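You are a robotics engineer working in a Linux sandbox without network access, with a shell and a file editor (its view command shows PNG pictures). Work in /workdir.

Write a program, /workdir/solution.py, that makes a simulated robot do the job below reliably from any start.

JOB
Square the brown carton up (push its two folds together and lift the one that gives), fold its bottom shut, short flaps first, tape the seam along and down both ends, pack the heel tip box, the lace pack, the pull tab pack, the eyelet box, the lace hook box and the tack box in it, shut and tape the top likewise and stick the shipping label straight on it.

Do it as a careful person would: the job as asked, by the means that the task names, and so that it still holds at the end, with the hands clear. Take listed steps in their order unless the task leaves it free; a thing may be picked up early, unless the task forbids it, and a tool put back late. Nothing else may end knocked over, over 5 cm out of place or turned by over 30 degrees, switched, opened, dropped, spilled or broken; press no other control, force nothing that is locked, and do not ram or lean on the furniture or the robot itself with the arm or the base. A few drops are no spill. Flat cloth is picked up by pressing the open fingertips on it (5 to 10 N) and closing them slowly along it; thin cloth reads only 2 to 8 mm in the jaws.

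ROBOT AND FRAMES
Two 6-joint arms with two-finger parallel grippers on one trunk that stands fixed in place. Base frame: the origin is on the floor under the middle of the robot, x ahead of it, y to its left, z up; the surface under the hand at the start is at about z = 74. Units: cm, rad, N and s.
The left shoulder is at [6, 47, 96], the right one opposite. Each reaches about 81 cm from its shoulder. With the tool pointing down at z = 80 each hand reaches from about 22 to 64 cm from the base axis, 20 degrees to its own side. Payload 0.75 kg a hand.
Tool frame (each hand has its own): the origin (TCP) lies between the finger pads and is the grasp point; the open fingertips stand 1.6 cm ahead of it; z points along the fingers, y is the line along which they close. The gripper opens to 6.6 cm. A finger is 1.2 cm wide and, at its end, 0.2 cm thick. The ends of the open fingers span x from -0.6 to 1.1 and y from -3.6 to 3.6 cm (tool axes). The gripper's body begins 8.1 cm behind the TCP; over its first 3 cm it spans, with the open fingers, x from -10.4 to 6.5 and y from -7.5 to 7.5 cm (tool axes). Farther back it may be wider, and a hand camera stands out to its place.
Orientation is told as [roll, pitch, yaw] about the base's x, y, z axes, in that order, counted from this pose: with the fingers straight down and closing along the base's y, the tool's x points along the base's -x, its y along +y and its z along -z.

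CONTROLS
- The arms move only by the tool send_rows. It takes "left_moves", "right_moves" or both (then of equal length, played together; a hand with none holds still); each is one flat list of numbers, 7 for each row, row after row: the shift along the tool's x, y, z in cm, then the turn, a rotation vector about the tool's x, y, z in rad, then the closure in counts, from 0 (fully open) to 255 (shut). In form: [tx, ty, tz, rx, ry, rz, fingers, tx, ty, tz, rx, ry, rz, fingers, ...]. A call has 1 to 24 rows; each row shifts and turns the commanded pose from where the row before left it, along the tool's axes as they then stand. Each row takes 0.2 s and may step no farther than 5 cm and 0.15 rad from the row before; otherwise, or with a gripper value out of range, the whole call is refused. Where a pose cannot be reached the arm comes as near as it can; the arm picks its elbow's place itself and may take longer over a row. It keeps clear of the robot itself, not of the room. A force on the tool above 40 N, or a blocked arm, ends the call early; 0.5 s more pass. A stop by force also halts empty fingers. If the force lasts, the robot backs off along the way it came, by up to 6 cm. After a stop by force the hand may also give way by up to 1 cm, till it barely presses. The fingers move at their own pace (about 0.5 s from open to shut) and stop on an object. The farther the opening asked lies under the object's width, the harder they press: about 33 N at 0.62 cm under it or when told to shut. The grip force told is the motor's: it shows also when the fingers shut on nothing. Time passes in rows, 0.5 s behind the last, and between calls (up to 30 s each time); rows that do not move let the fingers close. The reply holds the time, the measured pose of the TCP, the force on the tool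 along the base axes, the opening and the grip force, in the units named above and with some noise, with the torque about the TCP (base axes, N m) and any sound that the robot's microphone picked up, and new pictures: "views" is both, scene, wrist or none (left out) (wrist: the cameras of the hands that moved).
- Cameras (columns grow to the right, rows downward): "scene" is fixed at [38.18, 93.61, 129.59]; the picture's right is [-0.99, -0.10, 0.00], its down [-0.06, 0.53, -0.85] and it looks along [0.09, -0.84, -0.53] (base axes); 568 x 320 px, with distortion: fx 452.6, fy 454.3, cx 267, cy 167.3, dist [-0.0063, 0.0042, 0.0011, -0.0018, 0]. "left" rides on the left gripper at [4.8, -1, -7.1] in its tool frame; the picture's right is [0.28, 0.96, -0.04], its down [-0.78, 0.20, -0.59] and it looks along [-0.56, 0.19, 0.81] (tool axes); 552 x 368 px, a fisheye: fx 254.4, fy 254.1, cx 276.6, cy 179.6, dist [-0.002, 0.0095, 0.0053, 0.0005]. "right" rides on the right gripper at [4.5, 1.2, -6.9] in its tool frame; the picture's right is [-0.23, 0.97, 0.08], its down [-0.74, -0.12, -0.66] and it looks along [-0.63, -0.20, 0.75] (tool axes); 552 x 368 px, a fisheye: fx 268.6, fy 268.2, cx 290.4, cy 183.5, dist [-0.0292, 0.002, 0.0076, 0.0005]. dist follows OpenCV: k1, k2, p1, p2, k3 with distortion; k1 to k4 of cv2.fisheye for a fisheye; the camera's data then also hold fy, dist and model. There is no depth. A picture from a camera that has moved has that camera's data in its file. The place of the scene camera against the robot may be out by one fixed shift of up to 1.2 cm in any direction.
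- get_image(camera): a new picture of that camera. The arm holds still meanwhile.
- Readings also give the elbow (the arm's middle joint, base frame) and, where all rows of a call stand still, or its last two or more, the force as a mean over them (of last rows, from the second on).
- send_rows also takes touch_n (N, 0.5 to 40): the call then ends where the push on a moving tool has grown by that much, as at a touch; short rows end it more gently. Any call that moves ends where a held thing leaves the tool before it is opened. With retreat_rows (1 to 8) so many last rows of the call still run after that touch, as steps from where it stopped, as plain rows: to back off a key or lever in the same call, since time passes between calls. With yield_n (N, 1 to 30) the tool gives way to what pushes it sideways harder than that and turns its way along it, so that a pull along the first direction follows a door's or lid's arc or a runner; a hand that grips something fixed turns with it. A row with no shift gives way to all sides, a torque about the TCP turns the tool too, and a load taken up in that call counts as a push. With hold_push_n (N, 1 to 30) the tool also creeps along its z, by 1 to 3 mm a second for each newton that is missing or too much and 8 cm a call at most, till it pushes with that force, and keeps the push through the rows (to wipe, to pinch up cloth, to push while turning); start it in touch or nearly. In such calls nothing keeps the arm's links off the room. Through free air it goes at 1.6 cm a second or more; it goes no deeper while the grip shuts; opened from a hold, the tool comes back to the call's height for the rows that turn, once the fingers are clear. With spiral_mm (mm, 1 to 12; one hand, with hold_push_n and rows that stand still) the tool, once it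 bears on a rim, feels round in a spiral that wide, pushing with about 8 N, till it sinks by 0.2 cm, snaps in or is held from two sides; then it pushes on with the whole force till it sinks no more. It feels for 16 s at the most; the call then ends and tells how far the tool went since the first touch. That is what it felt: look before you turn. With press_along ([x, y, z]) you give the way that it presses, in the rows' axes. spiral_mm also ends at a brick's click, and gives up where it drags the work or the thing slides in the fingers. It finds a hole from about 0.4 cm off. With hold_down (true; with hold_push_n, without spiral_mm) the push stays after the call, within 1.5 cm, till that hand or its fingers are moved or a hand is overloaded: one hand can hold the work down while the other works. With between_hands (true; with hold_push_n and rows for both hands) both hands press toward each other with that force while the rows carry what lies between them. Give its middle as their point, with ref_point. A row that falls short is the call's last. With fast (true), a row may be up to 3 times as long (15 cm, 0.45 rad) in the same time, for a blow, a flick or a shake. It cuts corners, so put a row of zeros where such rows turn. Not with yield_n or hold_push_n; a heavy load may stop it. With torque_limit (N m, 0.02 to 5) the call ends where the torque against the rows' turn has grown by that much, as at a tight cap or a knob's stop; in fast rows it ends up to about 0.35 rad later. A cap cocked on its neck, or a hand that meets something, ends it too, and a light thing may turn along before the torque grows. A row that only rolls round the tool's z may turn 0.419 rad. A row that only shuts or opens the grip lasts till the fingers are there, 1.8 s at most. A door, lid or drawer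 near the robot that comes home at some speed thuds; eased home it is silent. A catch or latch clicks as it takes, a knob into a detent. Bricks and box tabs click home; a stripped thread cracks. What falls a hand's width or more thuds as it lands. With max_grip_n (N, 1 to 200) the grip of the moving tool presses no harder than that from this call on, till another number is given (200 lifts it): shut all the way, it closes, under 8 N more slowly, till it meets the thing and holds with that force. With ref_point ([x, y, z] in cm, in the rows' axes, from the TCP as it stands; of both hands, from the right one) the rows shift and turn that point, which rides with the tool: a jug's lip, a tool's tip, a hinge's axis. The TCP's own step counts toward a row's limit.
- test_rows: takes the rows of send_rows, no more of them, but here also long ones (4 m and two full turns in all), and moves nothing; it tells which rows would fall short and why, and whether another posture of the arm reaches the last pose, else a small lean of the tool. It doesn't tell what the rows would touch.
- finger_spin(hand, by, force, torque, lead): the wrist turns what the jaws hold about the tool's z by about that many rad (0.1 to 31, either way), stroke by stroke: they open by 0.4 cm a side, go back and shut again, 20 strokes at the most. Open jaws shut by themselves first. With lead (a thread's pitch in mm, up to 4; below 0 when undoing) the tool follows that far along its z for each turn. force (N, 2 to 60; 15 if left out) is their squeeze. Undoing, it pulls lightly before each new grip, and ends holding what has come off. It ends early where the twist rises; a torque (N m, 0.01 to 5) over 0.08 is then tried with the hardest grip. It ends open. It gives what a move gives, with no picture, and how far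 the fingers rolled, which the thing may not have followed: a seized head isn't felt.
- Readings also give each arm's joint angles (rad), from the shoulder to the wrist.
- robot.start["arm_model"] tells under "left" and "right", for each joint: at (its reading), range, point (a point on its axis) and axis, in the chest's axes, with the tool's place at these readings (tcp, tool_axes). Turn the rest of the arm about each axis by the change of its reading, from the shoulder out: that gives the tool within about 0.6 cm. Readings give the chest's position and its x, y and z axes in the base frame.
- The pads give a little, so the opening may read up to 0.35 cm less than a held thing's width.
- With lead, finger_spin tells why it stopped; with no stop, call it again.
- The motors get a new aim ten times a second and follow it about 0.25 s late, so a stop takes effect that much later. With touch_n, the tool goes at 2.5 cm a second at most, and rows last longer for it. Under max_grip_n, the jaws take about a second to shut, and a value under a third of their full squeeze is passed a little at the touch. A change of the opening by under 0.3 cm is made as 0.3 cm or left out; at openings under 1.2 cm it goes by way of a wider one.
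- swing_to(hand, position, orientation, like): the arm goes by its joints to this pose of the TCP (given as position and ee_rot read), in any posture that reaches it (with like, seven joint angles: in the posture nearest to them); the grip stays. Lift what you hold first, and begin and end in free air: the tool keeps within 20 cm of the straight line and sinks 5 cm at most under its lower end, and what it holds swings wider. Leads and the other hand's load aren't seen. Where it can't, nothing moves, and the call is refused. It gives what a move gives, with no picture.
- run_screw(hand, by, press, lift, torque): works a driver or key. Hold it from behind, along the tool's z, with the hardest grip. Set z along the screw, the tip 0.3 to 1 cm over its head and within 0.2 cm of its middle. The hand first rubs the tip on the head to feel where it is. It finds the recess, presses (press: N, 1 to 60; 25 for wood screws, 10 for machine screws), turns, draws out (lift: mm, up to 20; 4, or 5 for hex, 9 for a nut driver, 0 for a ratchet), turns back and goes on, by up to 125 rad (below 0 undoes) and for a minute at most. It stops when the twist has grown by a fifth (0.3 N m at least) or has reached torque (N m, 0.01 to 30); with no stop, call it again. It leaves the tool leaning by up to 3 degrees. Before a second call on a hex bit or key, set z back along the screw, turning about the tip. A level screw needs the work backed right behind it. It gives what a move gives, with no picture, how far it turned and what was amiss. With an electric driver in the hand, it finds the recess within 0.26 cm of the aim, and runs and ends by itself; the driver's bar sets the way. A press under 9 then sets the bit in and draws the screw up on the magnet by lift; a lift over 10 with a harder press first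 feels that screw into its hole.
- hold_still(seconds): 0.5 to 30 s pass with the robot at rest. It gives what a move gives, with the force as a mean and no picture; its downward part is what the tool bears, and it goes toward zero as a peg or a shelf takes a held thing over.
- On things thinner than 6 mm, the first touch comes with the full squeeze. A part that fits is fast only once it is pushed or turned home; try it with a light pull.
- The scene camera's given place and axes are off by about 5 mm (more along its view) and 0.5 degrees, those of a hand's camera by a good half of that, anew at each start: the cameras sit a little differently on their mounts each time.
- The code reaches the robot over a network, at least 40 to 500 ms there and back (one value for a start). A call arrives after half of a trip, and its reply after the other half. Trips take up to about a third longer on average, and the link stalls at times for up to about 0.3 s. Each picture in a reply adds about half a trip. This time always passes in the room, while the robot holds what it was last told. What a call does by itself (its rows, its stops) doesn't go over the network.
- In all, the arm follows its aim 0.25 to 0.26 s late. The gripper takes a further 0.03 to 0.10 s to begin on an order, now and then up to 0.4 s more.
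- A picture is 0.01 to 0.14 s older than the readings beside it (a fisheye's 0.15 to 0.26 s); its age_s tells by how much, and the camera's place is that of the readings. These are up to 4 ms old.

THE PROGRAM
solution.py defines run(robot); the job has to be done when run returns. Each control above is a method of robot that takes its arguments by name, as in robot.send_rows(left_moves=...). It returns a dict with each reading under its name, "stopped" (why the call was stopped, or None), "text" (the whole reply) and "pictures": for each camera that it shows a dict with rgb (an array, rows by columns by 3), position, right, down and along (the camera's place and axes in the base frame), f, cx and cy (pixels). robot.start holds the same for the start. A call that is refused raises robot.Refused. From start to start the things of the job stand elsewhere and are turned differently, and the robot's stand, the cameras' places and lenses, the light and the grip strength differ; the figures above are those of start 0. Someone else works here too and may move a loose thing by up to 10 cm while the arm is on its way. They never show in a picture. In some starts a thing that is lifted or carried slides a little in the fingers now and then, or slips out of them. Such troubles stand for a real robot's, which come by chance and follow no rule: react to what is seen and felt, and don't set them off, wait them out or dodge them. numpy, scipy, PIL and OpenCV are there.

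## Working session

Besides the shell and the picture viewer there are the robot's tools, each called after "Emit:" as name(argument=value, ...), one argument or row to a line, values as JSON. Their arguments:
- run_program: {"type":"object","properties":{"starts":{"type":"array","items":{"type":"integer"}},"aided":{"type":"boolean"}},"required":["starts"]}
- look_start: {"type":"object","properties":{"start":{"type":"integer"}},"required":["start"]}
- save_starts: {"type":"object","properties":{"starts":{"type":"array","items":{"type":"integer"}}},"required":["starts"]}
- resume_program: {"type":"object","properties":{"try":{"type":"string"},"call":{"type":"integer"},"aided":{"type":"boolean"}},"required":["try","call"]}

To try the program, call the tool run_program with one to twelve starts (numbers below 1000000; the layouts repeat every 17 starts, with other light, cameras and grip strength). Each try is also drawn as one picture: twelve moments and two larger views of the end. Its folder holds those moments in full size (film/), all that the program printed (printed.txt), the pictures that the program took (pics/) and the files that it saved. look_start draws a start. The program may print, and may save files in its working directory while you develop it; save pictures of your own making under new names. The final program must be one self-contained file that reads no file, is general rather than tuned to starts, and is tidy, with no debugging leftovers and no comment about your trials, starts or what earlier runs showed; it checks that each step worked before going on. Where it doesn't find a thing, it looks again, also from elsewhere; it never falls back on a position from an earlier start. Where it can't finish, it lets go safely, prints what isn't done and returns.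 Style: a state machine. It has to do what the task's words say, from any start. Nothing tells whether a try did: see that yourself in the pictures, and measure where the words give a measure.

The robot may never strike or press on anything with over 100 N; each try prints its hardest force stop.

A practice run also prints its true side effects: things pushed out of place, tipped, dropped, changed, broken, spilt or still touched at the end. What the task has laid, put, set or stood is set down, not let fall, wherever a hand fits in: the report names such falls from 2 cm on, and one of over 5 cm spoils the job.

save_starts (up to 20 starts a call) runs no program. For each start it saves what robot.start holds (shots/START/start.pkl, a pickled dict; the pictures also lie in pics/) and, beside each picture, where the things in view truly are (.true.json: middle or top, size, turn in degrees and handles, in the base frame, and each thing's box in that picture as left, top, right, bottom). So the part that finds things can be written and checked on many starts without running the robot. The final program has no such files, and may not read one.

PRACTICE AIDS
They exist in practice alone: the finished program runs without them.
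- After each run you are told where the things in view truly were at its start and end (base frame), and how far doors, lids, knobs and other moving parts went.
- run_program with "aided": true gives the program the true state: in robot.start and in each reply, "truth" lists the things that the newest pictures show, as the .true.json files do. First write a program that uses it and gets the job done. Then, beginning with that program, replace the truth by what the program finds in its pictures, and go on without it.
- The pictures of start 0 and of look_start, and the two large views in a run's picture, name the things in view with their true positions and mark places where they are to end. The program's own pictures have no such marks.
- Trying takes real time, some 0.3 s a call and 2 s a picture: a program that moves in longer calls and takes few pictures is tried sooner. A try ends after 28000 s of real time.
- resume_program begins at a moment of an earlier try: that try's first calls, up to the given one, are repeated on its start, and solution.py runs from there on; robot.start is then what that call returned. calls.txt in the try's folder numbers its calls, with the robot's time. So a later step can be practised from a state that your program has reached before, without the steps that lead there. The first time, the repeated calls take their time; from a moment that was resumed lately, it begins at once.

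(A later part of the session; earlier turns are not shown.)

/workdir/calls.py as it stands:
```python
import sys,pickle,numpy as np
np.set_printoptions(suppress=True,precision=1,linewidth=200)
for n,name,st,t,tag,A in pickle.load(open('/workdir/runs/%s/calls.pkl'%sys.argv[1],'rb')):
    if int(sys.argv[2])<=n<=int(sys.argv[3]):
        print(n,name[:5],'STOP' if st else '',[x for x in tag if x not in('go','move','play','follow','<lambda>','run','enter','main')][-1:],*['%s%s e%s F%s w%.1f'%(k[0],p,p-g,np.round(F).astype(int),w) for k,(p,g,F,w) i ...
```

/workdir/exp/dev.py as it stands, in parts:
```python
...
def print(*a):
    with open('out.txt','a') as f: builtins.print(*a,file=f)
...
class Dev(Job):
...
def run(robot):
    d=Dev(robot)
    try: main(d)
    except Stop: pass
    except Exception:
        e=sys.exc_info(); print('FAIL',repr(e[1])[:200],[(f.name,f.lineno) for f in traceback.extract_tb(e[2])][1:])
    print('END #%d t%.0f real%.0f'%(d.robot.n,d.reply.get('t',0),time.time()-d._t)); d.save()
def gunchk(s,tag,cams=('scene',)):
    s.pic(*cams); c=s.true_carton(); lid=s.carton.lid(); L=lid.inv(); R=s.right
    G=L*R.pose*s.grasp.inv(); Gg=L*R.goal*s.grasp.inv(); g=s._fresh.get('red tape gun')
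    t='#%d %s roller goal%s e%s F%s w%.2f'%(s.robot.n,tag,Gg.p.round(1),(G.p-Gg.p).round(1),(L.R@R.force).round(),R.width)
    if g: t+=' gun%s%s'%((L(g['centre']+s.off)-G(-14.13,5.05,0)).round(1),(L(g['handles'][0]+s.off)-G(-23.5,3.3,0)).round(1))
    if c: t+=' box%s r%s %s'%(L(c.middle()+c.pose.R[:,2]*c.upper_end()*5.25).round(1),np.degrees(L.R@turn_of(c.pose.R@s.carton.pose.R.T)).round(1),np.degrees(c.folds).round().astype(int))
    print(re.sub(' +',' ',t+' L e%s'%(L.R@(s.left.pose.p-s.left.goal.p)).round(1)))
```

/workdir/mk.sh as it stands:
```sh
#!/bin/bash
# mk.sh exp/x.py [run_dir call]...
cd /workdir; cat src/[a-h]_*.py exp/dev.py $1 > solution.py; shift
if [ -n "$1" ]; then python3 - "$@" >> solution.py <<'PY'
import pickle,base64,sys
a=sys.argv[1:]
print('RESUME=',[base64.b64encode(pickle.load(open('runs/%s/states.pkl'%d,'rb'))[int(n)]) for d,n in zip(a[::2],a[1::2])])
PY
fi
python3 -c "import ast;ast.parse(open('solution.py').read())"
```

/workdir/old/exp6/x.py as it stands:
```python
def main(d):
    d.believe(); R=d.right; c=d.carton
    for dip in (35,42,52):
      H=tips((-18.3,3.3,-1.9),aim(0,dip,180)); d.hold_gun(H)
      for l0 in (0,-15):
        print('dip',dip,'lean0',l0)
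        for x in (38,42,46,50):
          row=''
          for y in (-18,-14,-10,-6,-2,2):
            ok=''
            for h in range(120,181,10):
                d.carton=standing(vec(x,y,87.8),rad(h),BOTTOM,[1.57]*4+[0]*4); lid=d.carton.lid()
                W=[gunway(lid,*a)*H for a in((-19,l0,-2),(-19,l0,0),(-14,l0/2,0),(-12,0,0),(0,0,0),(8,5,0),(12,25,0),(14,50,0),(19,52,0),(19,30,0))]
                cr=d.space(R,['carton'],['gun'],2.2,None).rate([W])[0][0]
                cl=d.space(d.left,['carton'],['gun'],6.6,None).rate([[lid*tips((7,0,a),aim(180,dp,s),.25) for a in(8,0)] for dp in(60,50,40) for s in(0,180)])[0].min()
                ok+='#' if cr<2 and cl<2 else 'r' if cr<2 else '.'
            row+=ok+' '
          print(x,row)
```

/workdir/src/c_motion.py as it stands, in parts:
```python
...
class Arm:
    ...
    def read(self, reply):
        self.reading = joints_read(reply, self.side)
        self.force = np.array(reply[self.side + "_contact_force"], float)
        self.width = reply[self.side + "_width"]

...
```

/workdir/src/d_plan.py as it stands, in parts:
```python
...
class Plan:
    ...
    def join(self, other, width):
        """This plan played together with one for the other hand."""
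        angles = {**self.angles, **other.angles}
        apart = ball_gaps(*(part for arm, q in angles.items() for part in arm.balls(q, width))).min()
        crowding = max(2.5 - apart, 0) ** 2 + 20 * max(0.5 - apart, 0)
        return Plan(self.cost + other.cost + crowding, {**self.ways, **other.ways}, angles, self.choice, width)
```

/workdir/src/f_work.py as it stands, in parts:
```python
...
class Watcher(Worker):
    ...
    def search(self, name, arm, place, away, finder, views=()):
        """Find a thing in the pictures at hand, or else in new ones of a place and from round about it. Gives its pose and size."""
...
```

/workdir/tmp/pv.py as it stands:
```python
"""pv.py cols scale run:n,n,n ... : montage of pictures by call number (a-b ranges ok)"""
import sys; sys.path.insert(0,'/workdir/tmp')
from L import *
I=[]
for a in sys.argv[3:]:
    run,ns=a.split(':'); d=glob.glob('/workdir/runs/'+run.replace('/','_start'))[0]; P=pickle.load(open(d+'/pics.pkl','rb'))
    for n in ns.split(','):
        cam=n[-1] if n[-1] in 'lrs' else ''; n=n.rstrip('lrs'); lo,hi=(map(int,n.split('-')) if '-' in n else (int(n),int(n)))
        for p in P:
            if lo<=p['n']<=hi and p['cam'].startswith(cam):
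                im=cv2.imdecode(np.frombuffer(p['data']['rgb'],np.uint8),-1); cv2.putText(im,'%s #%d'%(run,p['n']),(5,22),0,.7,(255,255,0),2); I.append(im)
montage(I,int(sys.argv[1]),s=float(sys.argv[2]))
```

```bash
cd /workdir && grep -E "^!!|FAIL|astray|TXT.*(stopped|thud)|Not done" runs/107_*/out.txt | cut -c1-230; echo; awk '/^== shut_long_flaps/{n++} n>=2' runs/107_start328/out.txt | cut -c1-200 | head -60
```

```text
runs/107_start320/out.txt:!! #237 turn the hands have no room to work [('turn', 2300), ('turn_over', 1724), ('begin', 2442), ('begin', 1233), ('check', 1191)]
runs/107_start320/out.txt:!! #312 pack the hands have no room to work [('pack', 2310), ('pack_item', 2086), ('begin', 2442), ('begin', 1233), ('check', 1191)]
runs/107_start320/out.txt:!! #322 pack the hands have no room to work [('pack', 2310), ('pack_item', 2086), ('begin', 2442), ('begin', 1233), ('check', 1191)]
runs/107_start320/out.txt:!! #332 pack the hands have no room to work [('pack', 2310), ('pack_item', 2086), ('begin', 2442), ('begin', 1233), ('check', 1191)]
runs/107_start322/out.txt:!! #70 square_up the fold does not give [('square_up', 2248), ('open_up', 1580), ('lift_fold', 1570)]
runs/107_start323/out.txt:   astray right [ 0.56 -0.55  0.79 -0.19  1.06  0.19]
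runs/107_start323/out.txt:!! #383 shut_long_flaps the long flap has not gone over the short ones [('shut_long_flaps', 2271), ('check', 1191)]
runs/107_start324/out.txt:!! #286 pack the hand has missed the pull tab pack [('pack', 2310), ('pack_item', 2091), ('check', 1191)]
runs/107_start324/out.txt:!! #485 tape the carton is not to be made out [('tape', 2285), ('see_carton', 2447), ('see_carton', 1391)]
runs/107_start324/out.txt:!! #497 tape the carton is not to be made out [('see_carton', 1391)]
runs/107_start324/out.txt:!! #509 tape the carton is not to be made out [('see_carton', 1391)]
runs/107_start324/out.txt:!! #521 tape the carton is not to be made out [('see_carton', 1391)]
runs/107_start324/out.txt:!! #533 tape the carton is not to be made out [('see_carton', 1391)]
runs/107_start324/out.txt:   TXT 538 heard: thud, thud
runs/107_start324/out.txt:Not done: shutting and taping the top, sticking the label on straight
runs/107_start328/out.txt:   TXT 180 stopped in row 13 (right hand): the arm was blocked
runs/107_start328/out.txt:!! #182 tape stopped in row 13 (right hand): the arm was blocked; the commanded pose is now t [('tape', 2283), ('run_tape', 1955), ('roll_firmly', 1926), ('roll', 1917), ('go', 1258)]
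runs/107_start328/out.txt:!! #341 pack the pull tab pack is no longer where it was [('pack', 2310), ('pack_item', 2087), ('confirm', 1374), ('check', 1191)]
runs/107_start328/out.txt:   TXT 519 stopped in row 13 (right hand): the arm was blocked
runs/107_start328/out.txt:!! #521 tape stopped in row 13 (right hand): the arm was blocked; the commanded pose is now t [('tape', 2283), ('run_tape', 1955), ('roll_firmly', 1926), ('roll', 1917), ('go', 1258)]
runs/107_start328/out.txt:!! #521 tape the right arm finds no free way [('put_gun_back', 1880), ('begin', 2442), ('begin', 1238), ('travel', 1299), ('route', 1272), ('route', 736)]
runs/107_start328/out.txt:!! #521 tape the right arm finds no free way [('put_gun_back', 1880), ('begin', 2442), ('begin', 1238), ('travel', 1299), ('route', 1272), ('route', 736)]
runs/107_start328/out.txt:!! #521 tape the right arm finds no free way [('put_gun_back', 1880), ('begin', 2442), ('begin', 1238), ('travel', 1299), ('route', 1272), ('route', 736)]
runs/107_start328/out.txt:!! #521 tape the right arm finds no free way [('put_gun_back', 1880), ('begin', 2442), ('begin', 1238), ('travel', 1299), ('route', 1272), ('route', 736)]
runs/107_start328/out.txt:!! #521 let_go the right arm finds no free way [('put_gun_back', 1880), ('begin', 2442), ('begin', 1238), ('travel', 1299), ('route', 1272), ('route', 736)]
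runs/107_start328/out.txt:!! #521 finish the right arm finds no free way [('park', 1302), ('travel', 1293), ('route', 1272), ('route', 736)]
runs/107_start328/out.txt:Not done: shutting and taping the top, sticking the label on straight
runs/107_start329/out.txt:   astray left [ 0.4  -0.04 -0.56 -0.24  1.19  1.06]
runs/107_start329/out.txt:   astray right [ 0.04 -0.16 -0.07  1.81  1.47  0.32]
runs/107_start329/out.txt:!! #321 pack the hand does not reach into the carton [('pack', 2310), ('pack_item', 2085), ('check', 1191)]

== shut_long_flaps #443 t1016 real1081 cpu155
   site 20 1.549182560595078
   #443 begin tuck cost 2.5 choice 2 ['r', 'l']
   carton share 0.86
       seen  (35.8 -8.6 79.6) yaw -84.2 up 1.00 corner 87.7 [ 0 88 52 86]
   site 36 2.199521457403042
   shift to [ 39.9   -8.49 -27.87]
   #456 begin shift cost 0.8 choice 2 ['l']
   carton share 0.85
       seen  (39.5 -8.6 79.6) yaw -29.9 up 1.00 corner 88.6 [ 0 87 50 86]
   #468 begin fold_long cost 1.4 choice 33 ['l', 'r']
   carton share 0.80
       seen  (39.9 -8.3 79.6) yaw -29.7 up 1.00 corner 88.2 [51 87 52 89]
== tape #479 t1131 real1220 cpu191
   search tape gun 0.9152542372881356 [ 66.91 -29.03  77.24]
   #481 begin take_gun cost 0.9 choice 30 ['r']
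   confirm tape gun 0.6140350877192983 [ 0.25 -0.18  0.01] -0.0071422748501503985
   #490 begin see_grasp cost 0.0 choice 11 ['r']
   grasp [ 39.21 -17.06  -1.41  -0.21  -0.04   0.02] 0.781021897810219
       TRUE gun [-0.25 -0.01  0.02] [-0.14 -0.42  0.14]
   #496 begin run_tape cost 0.3 choice 0.09706318999949677 ['l', 'r']
   pressed [(25, np.float64(2.8))]
   TXT 509 heard: rip
   wall -20.0 press 4.2 given 1.9 [-11.3   0.4  -5.8]
   TXT 511 heard: snap, rip
   wall -17.5 press 4.3 given 1.9 [-11.1   0.5  -3.4]
   TXT 513 heard: rip
   wall -15.0 press 4.3 given 1.8 [-11.    0.4  -0.9]
   TXT 515 heard: rip
   wall -11.0 press 4.3 given 0.9 [-12.1   1.   -2.2]
   TXT 518 heard: rip
   wall -8.0 press 4.3 given 0.2 [-10.6   1.4  -2.9]
   TXT 519 stopped in row 13 (right hand): the arm was blocked
!! #521 tape stopped in row 13 (right hand): the arm was blocked; the commanded pose is now t [('tape', 2283), ('run_tape', 1955), ('roll_firmly', 1926), ('roll', 1917), ('go', 1258)]
   #521 at l tip[33.7 -6.  85.3] e[ 0.05 -0.01  0.04] F[0. 0. 1.] w6.6
   #521 at r tip[ 45.3 -11.8 100.8] e[ 0.43 -0.33  0.09] F[ 8.  3. -1.] w2.48
   #521 begin put_gun_back cost 0.1 choice 0 ['r']
!! #521 tape the right arm finds no free way [('put_gun_back', 1880), ('begin', 2442), ('begin', 1238), ('travel', 1299), ('route', 1272), ('route', 736)]
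   #521 at l tip[33.7 -6.  85.3] e[ 0.05 -0.01  0.04] F[0. 0. 1.] w6.6
   #521 at r tip[ 45.3 -11.8 100.8] e[ 0.43 -0.33  0.09] F[ 8.  3. -1.] w2.48
   #521 begin put_gun_back cost 0.1 choice 0 ['r']
!! #521 tape the right arm finds no free way [('put_gun_back', 1880), ('begin', 2442), ('begin', 1238), ('travel', 1299), ('route', 1272), ('route', 736)]
   #521 at l tip[33.7 -6.  85.3] e[ 0.05 -0.01  0.04] F[0. 0. 1.] w6.6
   #521 at r tip[ 45.3 -11.8 100.8] e[ 0.43 -0.33  0.09] F[ 8.  3. -1.] w2.48
   #521 begin put_gun_back cost 0.1 choice 0 ['r']
!! #521 tape the right arm finds no free way [('put_gun_back', 1880), ('begin', 2442), ('begin', 1238), ('travel', 1299), ('route', 1272), ('route', 736)]
   #521 at l tip[33.7 -6.  85.3] e[ 0.05 -0.01  0.04] F[0. 0. 1.] w6.6
   #521 at r tip[ 45.3 -11.8 100.8] e[ 0.43 -0.33  0.09] F[ 8.  3. -1.] w2.48
   #521 begin put_gun_back cost 0.1 choice 0 ['r']
!! #521 tape the right arm finds no free way [('put_gun_back', 1880), ('begin', 2442), ('begin', 1238), ('travel', 1299), ('route', 1272), ('route', 736)]
   #521 at l tip[33.7 -6.  85.3] e[ 0.05 -0.01  0.04] F[0. 0. 1.] w6.6
   #521 at r tip[ 45.3 -11.8 100.8] e[ 0.43 -0.33  0.09] F[ 8.  3. -1.] w2.48
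   #521 begin put_gun_back cost 0.1 choice 0 ['r']
!! #521 let_go the right arm finds no free way [('put_gun_back', 1880), ('begin', 2442), ('begin', 1238), ('travel', 1299), ('route', 1272), ('route', 736)]
   #521 at l tip[33.7 -6.  85.3] e[ 0.05 -0.01  0.04] F[0. 0. 1.] w6.6
   #521 at r tip[ 45.3 -11.8 100.8] e[ 0.43 -0.33  0.09] F[ 8.  3. -1.] w2.48
!! #521 finish the right arm finds no free way [('park', 1302), ('travel', 1293), ('route', 1272), ('route', 736)]
   #521 at l tip[33.7 -6.  85.3] e[ 0.05 -0.01  0.04] F[0. 0. 1.] w6.6
   #521 at r tip[ 45.3 -11.8 100.8] e[ 0.43 -0.33  0.09] F[ 8.  3. -1.] w2.48
Not done: shutting and taping the top, sticking the label on straight
```

```bash
cd /workdir && awk '/^== shut_long_flaps/{n++} n>=2' runs/107_start324/out.txt | cut -c1-200 | head -90
```

```text
== shut_long_flaps #384 t962 real1036 cpu148
   site 6 0.9258829530200727
   #384 begin tuck cost 1.9 choice 2 ['l', 'r']
   carton share 0.89
       seen  (36.0 11.4 80.2) yaw -99.8 up 1.00 corner 88.0 [ 1 87 45 85]
   site 105 5.752435431060598
   shift to [ 39.04   2.98 -22.68]
   #396 begin shift cost 0.3 choice 32 ['l']
   carton share 0.86
       seen  (38.3 3.1 80.2) yaw -26.4 up 1.00 corner 88.2 [ 2 88 50 87]
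   #408 begin fold_long cost 0.7 choice 32 ['l', 'r']
   carton share 0.83
       seen  (38.5 3.3 80.2) yaw -26.5 up 1.00 corner 87.9 [53 88 51 90]
== tape #419 t1072 real1168 cpu174
   search tape gun 0.9105691056910569 [ 62.42 -18.14  77.7 ]
   #421 begin take_gun cost 1.6 choice 60 ['r']
   confirm tape gun 0.7913043478260869 [-0.14  0.05 -0.02] 0.0021319197767426523
   #429 begin see_grasp cost 0.0 choice 10 ['r']
   grasp [ 39.82 -16.63  -1.6   -0.13  -0.01  -0.  ] 0.9333333333333333
       TRUE gun [ 0.35 -0.08  0.34] [ 0.37 -0.17  0.38]
   #434 begin run_tape cost 6.0 choice 2.9737681579145194 ['l', 'r']
   pressed [(24, np.float64(1.9))]
   TXT 444 heard: rip
   wall -20.0 press 3.4 given 1.9 [-12.1   0.3  -5.9]
   TXT 447 heard: snap, rip
   wall -17.5 press 3.4 given 1.8 [-12.    0.4  -3.2]
   TXT 448 heard: rip
   wall -15.0 press 3.4 given 1.8 [-12.    0.5  -0.7]
   TXT 450 heard: rip
   wall -11.0 press 2.0 given 2.3 [-10.9  -0.3   1.5]
   TXT 451 heard: rip
   wall -8.0 press 2.0 given 2.3 [-8.2 -0.2  1.5]
   TXT 452 heard: rip, rip
   wall 0.0 press 2.0 given 2.4 [-0.2 -0.2  1.6]
   pressed [(23, np.float64(2.3))]
   TXT 462 heard: rip, rip
   wall 6.0 press 2.0 given 2.4 [ 5.9 -0.5  1.6]
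   TXT 463 heard: rip, rip
   wall 11.0 press 2.0 given 2.2 [10.5 -0.6  1.4]
   TXT 464 heard: rip
   TXT 466 heard: rip
   wall 15.2 press 2.0 given 1.7 [13.3 -0.1 -0.9]
   TXT 467 heard: rip
   wall 17.3 press 2.4 given 1.7 [12.9  0.  -3.8]
   TXT 469 heard: snap, rip
   wall 19.5 press 2.4 given 1.6 [12.8 -0.  -5.7]
   TXT 470 heard: snap
   #472 begin put_gun_back cost 2.8 choice 12 ['r']
   carton share 0.10
   carton share 0.16
       seen  (38.5 3.3 80.2) yaw -26.5 up 1.00 corner 87.9 [90 90 90 90]
       TRUE  (30.2 19.2 98.3) yaw -47.1 up 0.75 corner 88.0 [90 90 90 90]
!! #485 tape the carton is not to be made out [('tape', 2285), ('see_carton', 2447), ('see_carton', 1391)]
   #485 at l tip[ 28.8  18.1 107.7] e[ 0.06 -0.12 -0.9 ] F[  2.  -3. -16.] w6.59
   #485 at r tip[ 33.7  -9.  110.7] e[-0.28  0.01 -0.34] F[-10. -10.  -9.] w6.59
   carton share 0.11
   carton share 0.21
       seen  (38.5 3.3 80.2) yaw -26.5 up 1.00 corner 87.9 [90 90 90 90]
       TRUE  (30.3 19.3 98.4) yaw -48.5 up 0.74 corner 88.0 [90 90 90 90]
!! #497 tape the carton is not to be made out [('see_carton', 1391)]
   #497 at l tip[ 28.9  18.1 107.8] e[ 0.15 -0.12 -0.81] F[  2.  -2. -16.] w6.59
   #497 at r tip[ 33.9  -8.9 110.7] e[-0.14  0.14 -0.37] F[-11. -10.  -9.] w6.59
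   carton share 0.11
   carton share 0.26
       seen  (38.5 3.3 80.2) yaw -26.5 up 1.00 corner 87.9 [90 90 90 90]
       TRUE  (30.4 19.4 98.3) yaw -49.5 up 0.74 corner 88.0 [90 90 90 90]
!! #509 tape the carton is not to be made out [('see_carton', 1391)]
   #509 at l tip[ 29.   18.1 107.7] e[ 0.23 -0.03 -0.83] F[  4.  -3. -14.] w6.59
   #509 at r tip[ 33.7  -8.9 110.5] e[-0.33  0.13 -0.52] F[-10.  -9.  -9.] w6.59
   carton share 0.10
   carton share 0.20
       seen  (38.5 3.3 80.2) yaw -26.5 up 1.00 corner 87.9 [90 90 90 90]
       TRUE  (30.2 19.4 98.4) yaw -51.1 up 0.73 corner 88.1 [89 90 90 90]
!! #521 tape the carton is not to be made out [('see_carton', 1391)]
   #521 at l tip[ 28.7  18.2 107.8] e[-0.07 -0.02 -0.74] F[  3.  -4. -15.] w6.59
   #521 at r tip[ 33.8  -8.9 110.7] e[-0.24  0.12 -0.33] F[-10. -10.  -9.] w6.59
   carton share 0.11
   carton share 0.23
       seen  (38.5 3.3 80.2) yaw -26.5 up 1.00 corner 87.9 [90 90 90 90]
       TRUE  (30.2 19.5 98.3) yaw -52.0 up 0.73 corner 88.1 [89 90 90 90]
!! #533 tape the carton is not to be made out [('see_carton', 1391)]
   #533 at l tip[ 28.7  18.1 107.8] e[-0.04 -0.04 -0.79] F[  1.  -3. -17.] w6.59
   #533 at r tip[ 33.8  -8.8 110.7] e[-0.17  0.24 -0.29] F[-11. -10.  -9.] w6.59
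   TXT 538 heard: thud, thud
Not done: shutting and taping the top, sticking the label on straight
END #538 t1441 real1854
```

```bash
cd /workdir && python3 calls.py 107_start324 452 482 l | cut -c1-170; python3 tmp/pv.py 3 0.8 107/324:476-485
```

```text
452 send_  ['roll'] l[32.3  6.  85.3] e[ 0.3 -0.5  1.8] F[-6  6 24] w6.6
453 send_  ['run_tape'] l[32.   6.4 89.6] e[ 0.  -0.1  0.2] F[ 0  1 -9] w6.6
454 send_  ['arrives'] l[40.4  9.3 89.6] e[-0.2 -0.   0.1] F[-9  4  2] w0.0
455 send_  ['run_tape'] l[40.7  9.2 85.4] e[ 0.1 -0.1  0.4] F[1 1 8] w0.0
456 send_  ['press'] l[40.8  9.1 85.4] e[ 0.1 -0.2  1.1] F[-8  7 15] w0.0
457 send_  ['press'] l[40.8  9.  85.3] e[ 0.2 -0.3  1.5] F[-9  7 18] w0.0
458 send_  ['press'] l[40.9  9.  85.4] e[ 0.2 -0.4  1.9] F[-12  10  22] w0.0
459 send_  ['press'] l[40.9  8.9 85.3] e[ 0.3 -0.4  2.1] F[-10   8  23] w0.0
460 send_  ['press'] l[41.   8.9 85.3] e[ 0.4 -0.4  2.2] F[-10  10  24] w0.0
461 send_  ['press'] l[40.9  8.9 85.3] e[ 0.3 -0.5  2.3] F[-10  11  23] w0.0
462 send_  ['roll'] l[40.9  8.9 85.3] e[ 0.3 -0.5  2.3] F[-9 11 23] w0.0
463 send_  ['roll'] l[40.9  8.9 85.3] e[ 0.3 -0.5  2.3] F[-9 10 22] w0.0
464 send_  ['roll'] l[41.   8.8 85.4] e[ 0.3 -0.6  2.4] F[-7  8 22] w0.0
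465 send_  ['roll'] l[41.   8.7 85.4] e[ 0.4 -0.6  2.4] F[-7  8 21] w0.0
466 send_  ['roll'] l[41.   8.7 85.3] e[ 0.3 -0.6  2.3] F[-7  7 21] w0.0
467 send_  ['roll'] l[41.   8.7 85.3] e[ 0.4 -0.6  2.3] F[-5  6 20] w0.0
468 send_  ['roll'] l[41.   8.7 85.3] e[ 0.4 -0.6  2.3] F[-7 14 33] w0.0
469 send_  ['roll'] l[41.   8.7 85.3] e[ 0.4 -0.6  2.3] F[-6  4 19] w0.0
470 send_  ['roll'] l[41.   8.7 85.3] e[ 0.4 -0.6  2.4] F[-6  5 20] w0.0
471 send_  ['roll'] l[41.   8.6 85.3] e[ 0.4 -0.7  2.3] F[-6  4 20] w0.0
472 send_  ['run_tape'] l[40.2  9.5 88.7] e[-0.5  0.2 -0.8] F[  2  -3 -17] w0.0
473 send_  ['arrives'] l[40.2  9.5 88.7] e[-0.5  0.2 -0.8] F[  7  -4 -15] w0.0
474 send_  ['arrives'] l[40.2  9.5 88.7] e[-0.5  0.2 -0.8] F[  7  -5 -16] w0.0
475 send_  ['put_gun_back'] l[40.2  9.5 88.7] e[-0.5  0.2 -0.8] F[  8  -5 -15] w0.0
476 send_  ['set_grip'] l[40.2  9.5 88.7] e[-0.5  0.2 -0.8] F[  6  -5 -15] w0.0
477 send_  ['put_gun_back'] l[40.2  9.5 88.7] e[-0.5  0.2 -0.8] F[  6  -4 -15] w0.0
478 send_  ['arrives'] l[ 31.  15. 102.] e[-0.2  0.  -0.9] F[  2  -2 -17] w6.6
482 send_  ['arrives'] l[ 28.8  18.1 107.7] e[ 0.  -0.1 -0.9] F[  2  -3 -16] w6.6
```

View /workdir/tmp/m.png

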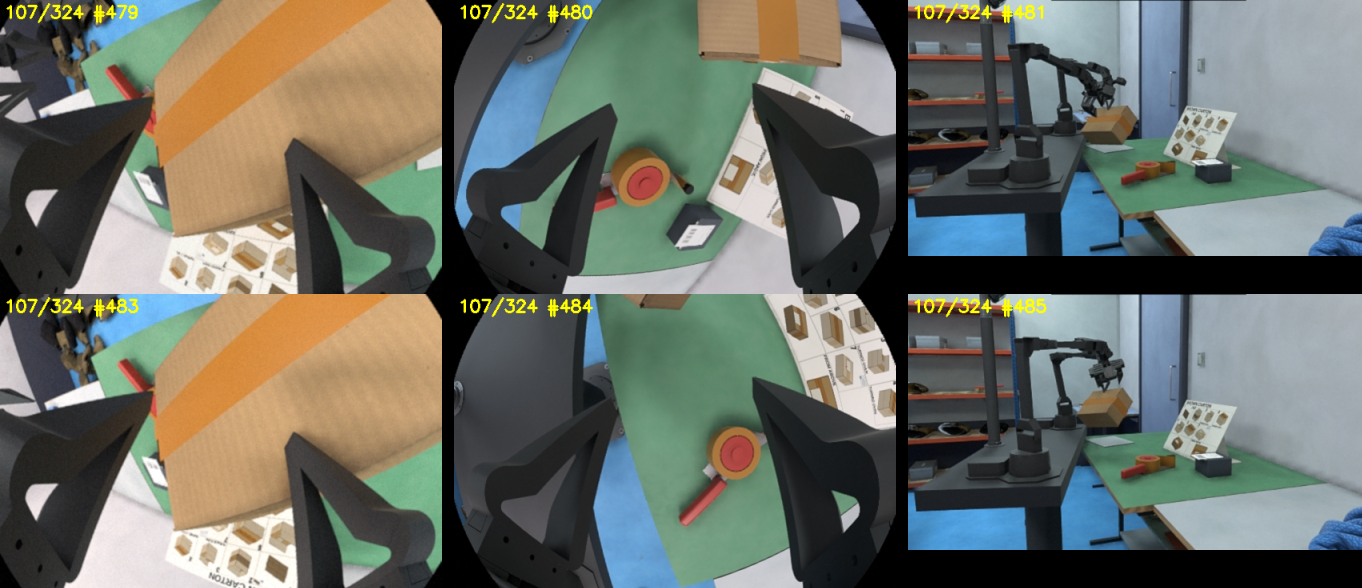

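```bash
cd /workdir && cat > tmp/tapes.py <<'E'
import sys,re,glob,pickle
import numpy as np
for pat in sys.argv[1:]:
  for f in sorted(glob.glob('runs/%s*/out.txt'%pat)):
    t=open(f).read()
    calls={c[0]:c for c in pickle.load(open(f.replace('out.txt','calls.pkl'),'rb'))}
    for seg in re.split(r'(?m)^== ',t):
        if not seg.startswith('tape') or 'begin run_tape' not in seg: continue
        n=int(re.search(r'#(\d+)',seg)[1])
        ch=re.search(r'begin take_gun cost (\S+) choice (\d+)',seg)
        g=re.search(r'grasp \[(.*?)\] (\S+)',seg); x=[float(v) for v in g[1].split()]
        n0=int(re.search(r'#(\d+) begin run_tape',seg)[1]); n1=re.search(r'#(\d+) begin put_gun_back',seg); n1=int(n1[1]) if n1 else n0
        w=[calls[k][5]['right'][3] for k in range(n0,n1) if k in calls]
        walls=re.findall(r'wall (\S+) press (\S+) given (\S+) \[(.*?)\]',seg)
        s=' '.join('%s/%s'%(p,(float(v.split()[0]) if abs(float(a))>12 else float(v.split()[2]))) for a,p,gv,v in walls if a in('-20.0','-15.0','-11.0','0.0','11.0','19.5'))
        tp=re.search(r'tape \[(.*?)\]',seg); c=int(ch[2])
        print(f[5:8],f[14:17],n,'d%d s%d r%d'%(50+c//15*6,(0,-6,6,-12,12)[c//3%5],(0,-6,6)[c%3]),'g %.0f %.1f %.1f %.2f %.2f'%(x[0],x[1],x[2],x[4],x[5]),'w %.2f-%.2f'%(w[0],max(w)),s,'%.2f'%min(map(float,tp[1].split(','))) if tp else 'X')
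E
python3 tmp/tapes.py 107 098 10[345]
```

```text
107 320 149 d62 s0 r0 g 40 -16.7 -1.8 -0.02 -0.00 w 2.19-2.27 3.0/-12.4 3.0/-12.3 2.0/1.4 2.0/1.4 2.0/1.4 2.5/12.7 1.00
107 320 474 d62 s0 r0 g 38 -16.9 -1.7 -0.02 -0.00 w 2.19-2.27 2.5/-13.0 2.9/-12.7 2.0/1.2 2.0/1.2 2.0/1.2 2.9/12.6 1.00
107 322 150 d80 s12 r0 g 40 -17.2 -1.7 -0.00 -0.00 w 2.18-2.30 3.1/-12.4 3.1/-12.3 2.0/1.2 2.0/1.2 2.0/1.1 3.3/12.0 1.00
107 322 408 d74 s0 r0 g 39 -16.9 -1.7 -0.00 -0.01 w 2.18-2.29 2.6/-12.8 3.0/-12.4 2.0/1.0 2.0/1.1 2.0/1.0 3.1/12.1 1.00
107 323 141 d74 s0 r0 g 40 -17.0 -1.7 0.00 -0.00 w 2.20-2.51 4.0/-11.7 4.0/-11.6 2.0/1.1 2.0/1.0 2.0/1.1 4.3/10.8 1.00
107 323 444 d74 s0 r0 g 41 -17.1 -1.9 -0.00 0.00 w 2.20-2.39 4.3/-11.0 4.3/-10.9 2.0/1.1 2.0/1.1 2.0/1.0 3.4/11.8 1.00
107 324 149 d74 s6 r0 g 39 -16.5 -1.4 0.00 -0.00 w 2.19-2.32 3.0/-12.5 3.0/-12.4 2.0/1.5 2.0/1.6 2.0/1.5 3.2/12.0 0.92
107 324 419 d74 s0 r0 g 40 -16.6 -1.6 -0.01 -0.00 w 2.19-2.30 3.4/-12.1 3.4/-12.0 2.0/1.5 2.0/1.6 2.0/1.4 2.4/12.8 X
107 328 141 d62 s0 r0 g 41 -16.9 -1.6 -0.04 0.02 w 2.18-2.48 3.5/-11.9 4.0/-11.5 4.3/-3.0 X
107 328 195 d62 s0 r0 g 40 -17.1 -1.6 -0.04 0.02 w 2.18-2.31 4.1/-11.4 4.3/-11.3 2.0/1.2 2.0/1.3 2.0/1.0 2.8/12.3 1.00
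107 328 479 d62 s0 r0 g 39 -17.1 -1.4 -0.04 0.02 w 2.18-2.84 4.2/-11.3 4.3/-11.0 4.3/-2.2 X
107 329 155 d62 s0 r0 g 38 -17.0 -1.3 -0.02 -0.01 w 2.18-2.44 3.0/-12.5 3.4/-12.0 2.0/1.1 2.7/1.3 2.7/1.1 3.1/12.0 0.92
107 329 439 d62 s0 r0 g 36 -17.1 -1.1 -0.02 -0.00 w 2.17-2.27 2.9/-12.5 3.3/-12.1 2.0/1.1 2.0/1.2 2.0/1.1 2.8/12.4 1.00
098 306 139 d74 s0 r0 g 41 -17.0 -1.7 -0.00 -0.00 w 2.19-2.45  1.00
098 306 406 d68 s0 r0 g 40 -17.0 -1.7 0.00 -0.00 w 2.19-2.47  1.00
098 307 155 d74 s6 r0 g 41 -16.9 -1.8 -0.01 0.00 w 2.17-2.24  0.92
098 307 394 d74 s0 r0 g 40 -16.7 -1.7 0.00 -0.00 w 2.17-2.28  1.00
098 308 154 d62 s0 r0 g 40 -17.2 -1.9 -0.02 0.00 w 2.17-2.35  0.88
098 308 427 d74 s0 r0 g 39 -17.4 -1.9 -0.02 0.01 w 2.17-2.30  0.96
098 309 156 d62 s6 r0 g 40 -17.0 -1.9 -0.01 0.00 w 2.18-2.29  0.96
098 309 405 d62 s0 r0 g 40 -17.2 -1.9 -0.02 0.00 w 2.18-2.27  1.00
098 310 152 d80 s6 r0 g 39 -17.2 -1.5 -0.00 -0.00 w 2.18-2.31  1.00
098 310 429 d74 s0 r0 g 41 -16.8 -1.9 -0.01 -0.01 w 2.18-2.24  1.00
098 311 137 d62 s0 r0 g 41 -17.2 -1.9 -0.02 0.00 w 2.21-2.38  1.00
098 311 402 d62 s0 r0 g 41 -17.4 -1.9 -0.02 0.00 w 2.18-2.38  0.00
098 311 479 d62 s0 r0 g 40 -17.4 -1.9 -0.01 0.00 w 2.18-2.32  1.00
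098 312 156 d62 s0 r0 g 39 -16.9 -1.4 -0.02 -0.00 w 2.19-2.31  0.96
098 312 404 d62 s0 r0 g 40 -17.0 -1.7 -0.02 -0.01 w 2.19-2.31  1.00
098 313 151 d74 s0 r0 g 38 -16.7 -1.4 0.00 -0.01 w 2.18-2.29  1.00
098 313 452 d74 s0 r0 g 40 -17.1 -1.7 0.01 -0.01 w 2.18-2.31  1.00
098 314 155 d74 s0 r0 g 42 -17.0 -2.1 -0.01 -0.01 w 2.19-2.48  1.00
098 314 465 d74 s0 r0 g 40 -16.9 -2.0 -0.02 -0.01 w 2.19-2.35  1.00
098 315 149 d80 s0 r0 g 40 -17.0 -1.9 -0.02 0.01 w 2.17-2.32  1.00
098 315 446 d80 s0 r0 g 41 -17.2 -2.1 -0.02 -0.01 w 2.17-2.20  0.17
098 315 520 d80 s6 r0 g 39 -18.5 -2.0 -0.02 0.00 w 2.17-2.28  1.00
098 316 150 d62 s0 r0 g 41 -17.0 -1.7 0.00 -0.01 w 2.20-2.38  1.00
098 316 431 d62 s0 r0 g 41 -17.2 -1.9 -0.00 -0.01 w 2.20-2.34  1.00
098 317 148 d74 s0 r0 g 40 -16.9 -1.5 -0.00 -0.01 w 2.20-2.54  0.96
098 317 420 d74 s0 r0 g 39 -17.1 -1.4 -0.01 -0.00 w 2.20-2.51  1.00
103 311 402 d62 s0 r0 g 41 -17.2 -2.0 -0.03 0.00 w 2.18-2.40 3.9/-11.7 3.9/-11.5 2.0/1.0 2.0/1.0 2.4/0.8 3.7/11.6 1.00
104 315 446 d80 s0 r0 g 41 -17.4 -2.1 -0.02 -0.01 w 2.17-2.20 2.8/-12.8 3.7/-11.9 2.0/0.9 2.0/0.9 2.4/0.8 2.5/13.3 1.00
105 315 149 d80 s0 r0 g 39 -17.1 -1.9 -0.02 0.00 w 2.17-2.32 2.8/-12.8 2.8/-12.7 2.0/1.0 2.0/1.0 2.0/0.9 3.2/11.9 1.00
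```

```bash
cd /workdir && cat > tmp/gr.py <<'E'
import sys,re,glob
import numpy as np
np.set_printoptions(suppress=True,precision=2,linewidth=200)
rows=[]
for f in sorted(glob.glob('runs/09[0-9]_*/out.txt')+glob.glob('runs/10[0-9]_*/out.txt')):
    for m in re.finditer(r'grasp \[(.*?)\] (\S+)\n\s+TRUE gun \[(.*?)\] \[(.*?)\]',open(f).read()):
        x,c,h=[np.array(m[i].split(),float) for i in (1,3,4)]
        rot=(c[1]-h[1])/9.37
        rows.append([x[3],x[4],x[5],float(m[2]),c[1],h[1],rot,c[1]+rot*14.13,c[0],c[2]+(c[2]-h[2])/9.37*14.13])
R=np.array(rows); print(len(R)); print('x3 x4 x5 share cy hy rot rollery cx rollerz'); print(R.mean(0)*[1,100,100,1,1,1,100,1,1,1]); print(R.std(0)*[1,100,100,1,1,1,100,1,1,1]); print(np.corrcoef(R.T)[[6,7]])
A=np.c_[R[:,:2],np.ones(len(R))]; k=np.linalg.lstsq(A,R[:,7],rcond=None)[0]; print(k,(R[:,7]-A@k).std())
E
python3 tmp/gr.py; python3 calls.py 107_start328 505 519 r | cut -c1-150;  python3 calls.py 107_start323 468 482 r | cut -c1-150; sed -n '/^== tape #444/,/put_gun/p' runs/107_start323/out.txt | grep -E "TXT|wall" | head -12
```

```text
54
x3 x4 x5 share cy hy rot rollery cx rollerz
[-0.11 -1.37 -0.11  0.88 -0.02 -0.09  0.75  0.09 -0.05  0.15]
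[0.08 1.19 0.76 0.03 0.11 0.16 1.25 0.21 0.2  0.12]
[[-0.58 -0.65  0.59 -0.6  -0.01 -0.72  1.    0.84 -0.27 -0.16]
 [-0.62 -0.66  0.53 -0.54  0.54 -0.22  0.84  1.   -0.47 -0.09]]
[-0.65 -8.07 -0.1 ] 0.1541192223287535
505 send_  ['press'] r[ 55.2 -15.3  96.5] e[-0.2  0.3 -0.2] F[-14  -7  -4] w2.2
506 send_  ['press'] r[ 55.2 -15.3  96.5] e[-0.2  0.3 -0.2] F[-14  -9  -6] w2.2
507 send_  ['press'] r[ 55.2 -15.3  96.5] e[-0.2  0.3 -0.2] F[-14  -8  -4] w2.2
508 send_  ['roll'] r[ 54.  -14.9  96.2] e[ 0.3 -0.3 -0.2] F[-15  -8  -6] w2.2
509 send_  ['roll'] r[ 53.8 -15.   96. ] e[ 0.7 -0.7 -0.1] F[-13  -9  -6] w2.2
510 send_  ['roll'] r[ 53.7 -15.1  96. ] e[ 0.8 -0.9  0. ] F[-14 -10  -5] w2.2
511 send_  ['roll'] r[ 53.1 -14.7  98.6] e[ 0.7 -0.8 -0. ] F[ 12  -2 -11] w2.2
512 send_  ['roll'] r[ 53.1 -14.7  98.6] e[ 0.7 -0.8 -0.1] F[  7  -2 -12] w2.2
513 send_  ['roll'] r[ 52.3 -14.3 101.2] e[ 0.7 -0.9 -0.1] F[  5  -4 -15] w2.2
514 send_  ['roll'] r[ 49.8 -12.2 103.6] e[-0.   0.2 -0.3] F[20 13 -1] w2.2
515 send_  ['roll'] r[ 49.9 -13.  102.3] e[ 0.4 -0.2  0.8] F[19 10  1] w2.2
516 send_  ['roll'] r[ 49.8 -13.5 100.9] e[ 0.4 -0.3  0.7] F[14  5  0] w2.2
517 send_  ['roll'] r[ 49.7 -13.7 100.1] e[ 0.4 -0.3  0.9] F[9 4 1] w2.2
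518 send_  ['roll'] r[ 48.5 -13.2  99.4] e[ 1.3 -1.   0.1] F[25  9 -5] w2.3
519 send_ STOP ['roll'] r[ 44.7 -11.3 100.7] e[ 2.9 -2.2  1.6] F[ 3 -2  1] w2.8
468 send_  ['press'] r[ 56.6 -13.6  96.2] e[-0.3  0.  -0.4] F[-1 -1  0] w2.2
469 send_  ['press'] r[ 56.6 -13.6  96.2] e[-0.3  0.  -0.4] F[-1  0  0] w2.2
470 send_  ['press'] r[ 56.6 -13.6  96.2] e[-0.3  0.  -0.4] F[ 0 -1  0] w2.2
471 send_  ['roll'] r[ 55.5 -13.7  96.1] e[ 0.4 -0.7 -0.2] F[-11  -6  -5] w2.2
472 send_  ['roll'] r[ 55.1 -13.6  96. ] e[ 0.5 -0.7 -0.1] F[-14  -8  -7] w2.4
473 send_  ['roll'] r[ 55.  -13.7  96. ] e[ 0.8 -1.   0. ] F[-9 -7 -6] w2.4
474 send_  ['roll'] r[ 54.3 -13.4  98.9] e[ 0.6 -0.8  0.3] F[  7  -2 -13] w2.4
475 send_  ['roll'] r[ 53.4 -13.3 101.2] e[ 0.5 -1.  -0.1] F[25  6 -3] w2.4
476 send_  ['roll'] r[ 50.5 -11.7 103.6] e[-0.3 -0.1 -0.1] F[19 10 -2] w2.2
477 send_  ['roll'] r[ 50.4 -12.  103.3] e[-0.3  0.1  1.9] F[12  7  8] w2.2
478 send_  ['roll'] r[ 48.4 -11.5 103.3] e[ 0.1 -0.2  1.9] F[7 4 2] w2.2
479 send_  ['roll'] r[ 42.5  -9.5 103.3] e[ 0.  -0.1  2. ] F[11  7  5] w2.2
480 send_  ['run_tape'] r[ 42.5  -9.5 103.3] e[ 0. -0.  2.] F[9 6 5] w2.2
481 send_  ['arrives'] r[ 42.5  -9.5 103.3] e[-0.  -0.1  1.9] F[8 6 5] w2.2
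482 send_  ['run_tape'] r[ 42.5  -9.5 103.3] e[-0.  -0.1  1.9] F[8 6 4] w2.2
   TXT 471 heard: rip
   wall -20.0 press 4.3 given 1.7 [-11.    0.6  -5.7]
   TXT 474 heard: snap, rip
   wall -17.5 press 4.3 given 1.6 [-10.9   0.7  -3. ]
   TXT 475 heard: rip
   wall -15.0 press 4.3 given 1.6 [-10.9   0.8  -0.8]
   TXT 477 heard: rip
   wall -11.0 press 2.0 given 1.9 [-10.9  -0.2   1.1]
   TXT 478 heard: rip
   wall -8.0 press 2.0 given 1.9 [-8.6  0.   1.1]
   TXT 479 heard: rip, rip
   wall 0.0 press 2.0 given 1.9 [-0.3 -0.2  1.1]
```

```bash
cd /workdir && cat exp/tp2.py; grep -E "off|calibr" runs/107_start328/out.txt | head -3; cat > exp/tp3.py <<'E'
def main(d):
    n=[0]
    def until():
        n[0]+=1; return n[0]>1
    d.until=until
    roll=d.roll
    def r(*st):
        roll(*st); gunchk(d,'%.1f/%.1f'%(st[-1][0],st[-1][2]))
    d._roll=r
    Dev.roll=lambda s,*st: r(*st)
    d.TRIES=1
    d.give_up=lambda:None
    d.snap=lambda:None
    d.run()
E
./mk.sh exp/tp3.py 107_start328 479
```

```text
def main(d):
    roll=d.roll
    def r2(*st):
        if len(st)>3 and st[-1][0]==0:
            roll(*st[:3]); gunchk(d,'over'); print('      real',(d.carton.lid().R.T@real(d.right)).round())
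            roll(st[3]); gunchk(d,'down'); print('      real',(d.carton.lid().R.T@real(d.right)).round())
            for s in (-8.25,-5.5,-2.75,0):
                roll((s,np.interp(s,(-11,0),(13,5)),st[4][2])); gunchk(d,'s%.0f'%s); print('      real',(d.carton.lid().R.T@real(d.right)).round())
            d.pic('left','right'); raise Stop()
        roll(*st); gunchk(d,'%.1f'%st[-1][0])
    Dev.roll=staticmethod(r2)
    d.run()
   calibrated 0.6447095 0.9465760077707625 [42.41  4.32 -1.72 74.29] [ 1.04  0.22  0.3  -3.71  0.29 -1.06] [ 0.2  -0.26 -0.17  0.23  1.6  -2.61]
   off [-0.29  0.12  0.08]
```

Emit:
resume_program(
  try="107_start328",
  call=479,
  aided=true,
)

```text
start 328: the program ran to its end; ended at 1211 s after 53 calls; force stops 0; side effects: order gun is still touched; picture: runs/108_start328/film.png
truly, at the start (base frame, cm): brown carton middle [42.7, 4.2, 74.4], turned -98.0 degrees; heel tip box middle [54.4, 40.7, 76.5], turned 25.0 degrees; brown carton inside top [38.3, 4.8, 83.1], turned -98.0 degrees; lace pack middle [43.9, 37.4, 76.0], turned -160.0 degrees; pull tab pack middle [56.5, 32.9, 75.9], turned 22.0 degrees; eyelet box middle [52.6, 47.8, 76.2], turned 138.0 degrees; lace hook box middle [44.2, 29.9, 76.2], turned -51.0 degrees; tack box middle [41.1, 43.4, 76.2], turned -111.0 degrees; shipping label middle [76.8, -35.9, 81.7], turned -56.0 degrees; brown carton back bottom flap middle [31.0, -11.3, 75.4], turned to 0.0 degrees (shut 90.0, open 0.0); brown carton front bottom flap middle [33.4, 5.5, 74.4], turned to 0.0 degrees (shut 90.0, open 0.0); brown carton left bottom flap middle [34.3, 8.9, 75.1], turned to 0.0 degrees (shut 90.0, open 0.0); brown carton back wall middle [40.3, -12.6, 75.4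], turned to 178.0 degrees (shut 90.0, open 0.0); brown carton left wall middle [43.2, 7.7, 75.1], turned to 2.0 degrees (shut 90.0, open 0.0); brown carton back top flap middle [49.6, -14.0, 75.4], turned to 0.0 degrees (shut 90.0, open 0.0); brown carton front top flap middle [52.0, 2.8, 74.4], turned to 0.0 degrees (shut 90.0, open 0.0)
truly, at the end (base frame, cm): brown carton middle [40.8, 0.5, 79.5], turned -32.0 degrees; brown carton inside top [36.2, -6.9, 75.0], turned -32.0 degrees; pull tab pack middle [31.7, 0.3, 76.0], turned 147.0 degrees; lace hook box middle [38.2, -3.4, 76.0], turned 145.0 degrees; shipping label middle [76.8, -35.9, 81.7], turned -56.0 degrees; brown carton left top flap middle [29.8, -2.7, 84.2], turned to 89.7 degrees (shut 90.0, open 0.0); brown carton back top flap middle [34.3, -10.9, 84.5], turned to 90.0 degrees (shut 90.0, open 0.0); brown carton front top flap middle [38.5, -3.2, 84.5], turned to 90.0 degrees (shut 90.0, open 0.0); red tape gun middle [47.2, -15.5, 97.4], turned -40.0 degrees; brown carton left wall middle [26.1, -0.6, 79.5], turned to 88.0 degrees (shut 90.0, open 0.0); brown carton right top flap middle [43.0, -11.3, 84.2], turned to 89.7 degrees (shut 90.0, open 0.0); carton leaflet middle [80.3, 5.4, 87.5], turned -93.0 degrees
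truly, parts that move: brown carton back bottom flap turns from 90 (shut) to 0 (open) degrees: 0 at the start, 0 to 90.3 on the way, 90 at the end; brown carton front bottom flap turns from 90 (shut) to 0 (open) degrees: 0 at the start, -0.3 to 90.3 on the way, 90 at the end; brown carton left bottom flap turns from 90 (shut) to 0 (open) degrees: 0 at the start, -0.7 to 143.2 on the way, 89.7 at the end; brown carton back wall turns from 90 (shut) to 0 (open) degrees: 178 at the start, 48.8 to 178 on the way, 92 at the end; brown carton left wall turns from 90 (shut) to 0 (open) degrees: 2 at the start, 2 to 131.2 on the way, 88 at the end; brown carton back top flap turns from 90 (shut) to 0 (open) degrees: 0 at the start, -3.3 to 90.5 on the way, 90 at the end; brown carton front top flap turns from 90 (shut) to 0 (open) degrees: 0 at the start, -0.6 to 90.3 on the way, 90 at the end; brown carton left top flap turns from 90 (shut) to 0 (open) degrees: 0 at the start, 0 to 119.1 on the way, 89.7 at the end
```

```bash
cd /workdir && grep -v TXT runs/108_*/out.txt | cut -c1-230 | head -40
```

```text
== tape #479 t1132 real0 cpu1
   search tape gun 0.9145299145299145 [ 66.95 -29.08  77.23]
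   #481 begin take_gun cost 0.9 choice 30 ['r']
   confirm tape gun 0.6173913043478261 [ 0.08 -0.09  0.  ] -0.0010465820217776534
   #490 begin see_grasp cost 0.0 choice 11 ['r']
   grasp [ 39.22 -17.24  -1.4   -0.22  -0.04   0.02] 0.8129496402877698
       TRUE gun [-0.21 -0.1   0.14] [-0.12 -0.43  0.28]
   #496 begin run_tape cost 0.3 choice 0.09696120085316938 ['l', 'r']
   pressed [(24, np.float64(2.8))]
#509 -20.0/2.0 roller goal[-11.6 0. -5.6] e[-0.8 0.1 -0.3] F[ 5. 9. -4.] w2.18 gun[-0.7 0.2 0.1][-0.3 0.3 -0.1] box[-0.1 0.2 -0.1] r[-0. 0. -0.1] [90 90 90 90 90 90 90 90] L e[-0.3 0.7 2.8]
#511 -20.0/3.6 roller goal[-10. 0. -5.6] e[-1.7 0.3 -0.2] F[ 8. 16. -6.] w2.21 gun[-0.8 0.3 -0. ][-0.1 0.3 -0.1] box[-0.1 0.2 -0.1] r[-0. 0. -0.1] [90 90 90 90 90 90 90 90] L e[-0.3 0.7 2.8]
#513 -20.0/4.0 roller goal[-9.6 0. -5.6] e[-1.7 0.4 -0.2] F[ 8. 15. -6.] w2.21 gun[-0.9 0.3 0.1][ 0. 0.3 -0.1] box[-0.1 0.2 -0.1] r[-0. 0. -0.1] [90 90 90 90 90 90 90 90] L e[-0.3 0.7 2.8]
#515 -20.0/4.3 roller goal[-9.3 0. -5.6] e[-1.9 0.4 -0.3] F[ 8. 16. -7.] w2.24 gun[-0.9 0.2 0.2][ 0. 0.3 -0.1] box[-0.1 0.2 -0.1] r[-0. 0. -0.1] [90 90 90 90 90 90 90 90] L e[-0.3 0.7 2.8]
   wall -20.0 press 4.3 given 1.9 [-11.2   0.4  -5.9]
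#517 -17.5/4.3 roller goal[-9.3 0. -3.1] e[-1.8 0.5 -0.4] F[ -6. -1. -16.] w2.24 gun[-0.9 0.2 0.2][ 0.2 0.3 -0.2] box[-0.1 0.2 -0.1] r[-0. 0. -0.1] [90 90 90 90 90 90 90 90] L e[-0.3 0.7 2.8]
   wall -17.5 press 4.3 given 1.8 [-11.1   0.5  -3.5]
#519 -15.0/4.3 roller goal[-9.3 0. -0.6] e[-1.8 0.5 -0.4] F[ -6. -2. -15.] w2.24 gun[-1. 0.2 0.1][ 0.1 0.3 -0.3] box[-0.1 0.2 -0.1] r[-0. 0. -0.1] [90 90 90 90 90 90 90 90] L e[-0.3 0.7 2.8]
   wall -15.0 press 4.3 given 1.8 [-11.    0.5  -1. ]
#521 -11.0/-0.3 roller goal[-11. 0. 1.5] e[ 0.1 -0. -0.2] F[-10. -22. 0.] w2.18 gun[-0.8 0.2 0. ][-0.3 0.2 -0.2] box[-0.1 0.2 -0.1] r[-0. 0. -0.1] [90 90 90 90 90 90 90 90] L e[-0.4 0.6 2.8]
#523 -11.0/2.0 roller goal[-11. 0.5 -0.8] e[-1. -0. 0.5] F[-10. -19. 0.] w2.18 gun[-0.7 0.2 0. ][-0.4 0.4 -0.2] box[-0.1 0.2 -0.1] r[-0. 0. -0.1] [90 90 90 90 90 90 90 90] L e[-0.4 0.6 2.8]
#525 -11.0/3.7 roller goal[-11. 0.9 -2.5] e[-1.1 -0.1 0.6] F[ -8. -15. 1.] w2.18 gun[-0.7 0.2 0. ][-0.3 0.3 -0.2] box[-0.1 0.2 -0.1] r[-0. 0. -0.1] [90 90 90 90 90 90 90 90] L e[-0.4 0.6 2.8]
#527 -11.0/4.3 roller goal[-11. 1.1 -3.1] e[-1.1 -0.1 0.6] F[ -6. -11. 2.] w2.18 gun[-0.8 0.2 0. ][-0.3 0.3 -0.3] box[-0.1 0.2 -0.1] r[-0. 0. -0.1] [90 90 90 90 90 90 90 90] L e[-0.4 0.6 2.8]
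   wall -11.0 press 4.3 given 0.6 [-12.1   1.   -2.5]
#529 -8.0/4.3 roller goal[-8. 1.1 -3.1] e[-2.5 0.4 0. ] F[-18. -20. -5.] w2.28 gun[-1. 0.1 0.2][ 0.2 0.3 -0.4] box[-0.1 0.2 -0.1] r[-0. 0. -0.1] [90 90 90 90 90 90 90 90] L e[-0.3 0.7 2.8]
   wall -8.0 press 4.3 given 0.0 [-10.5   1.5  -3.1]
!! #532 tape stopped in row 13 (right hand): the arm was blocked; the commanded pose is now t [('tape', 2283), ('run_tape', 1955), ('roll_firmly', 1926), ('<lambda>', 2538), ('r', 2536), ('roll', 1917), ('go', 1258)]
   #532 at l tip[33.8 -6.  85.3] e[0.07 0.02 0.04] F[  3. -10.   0.] w6.6
   #532 at r tip[ 45.  -11.7 100.5] e[-0.01 -0.03 -0.03] F[ 0. -1. -5.] w2.18
END #532 t1210 real108
```

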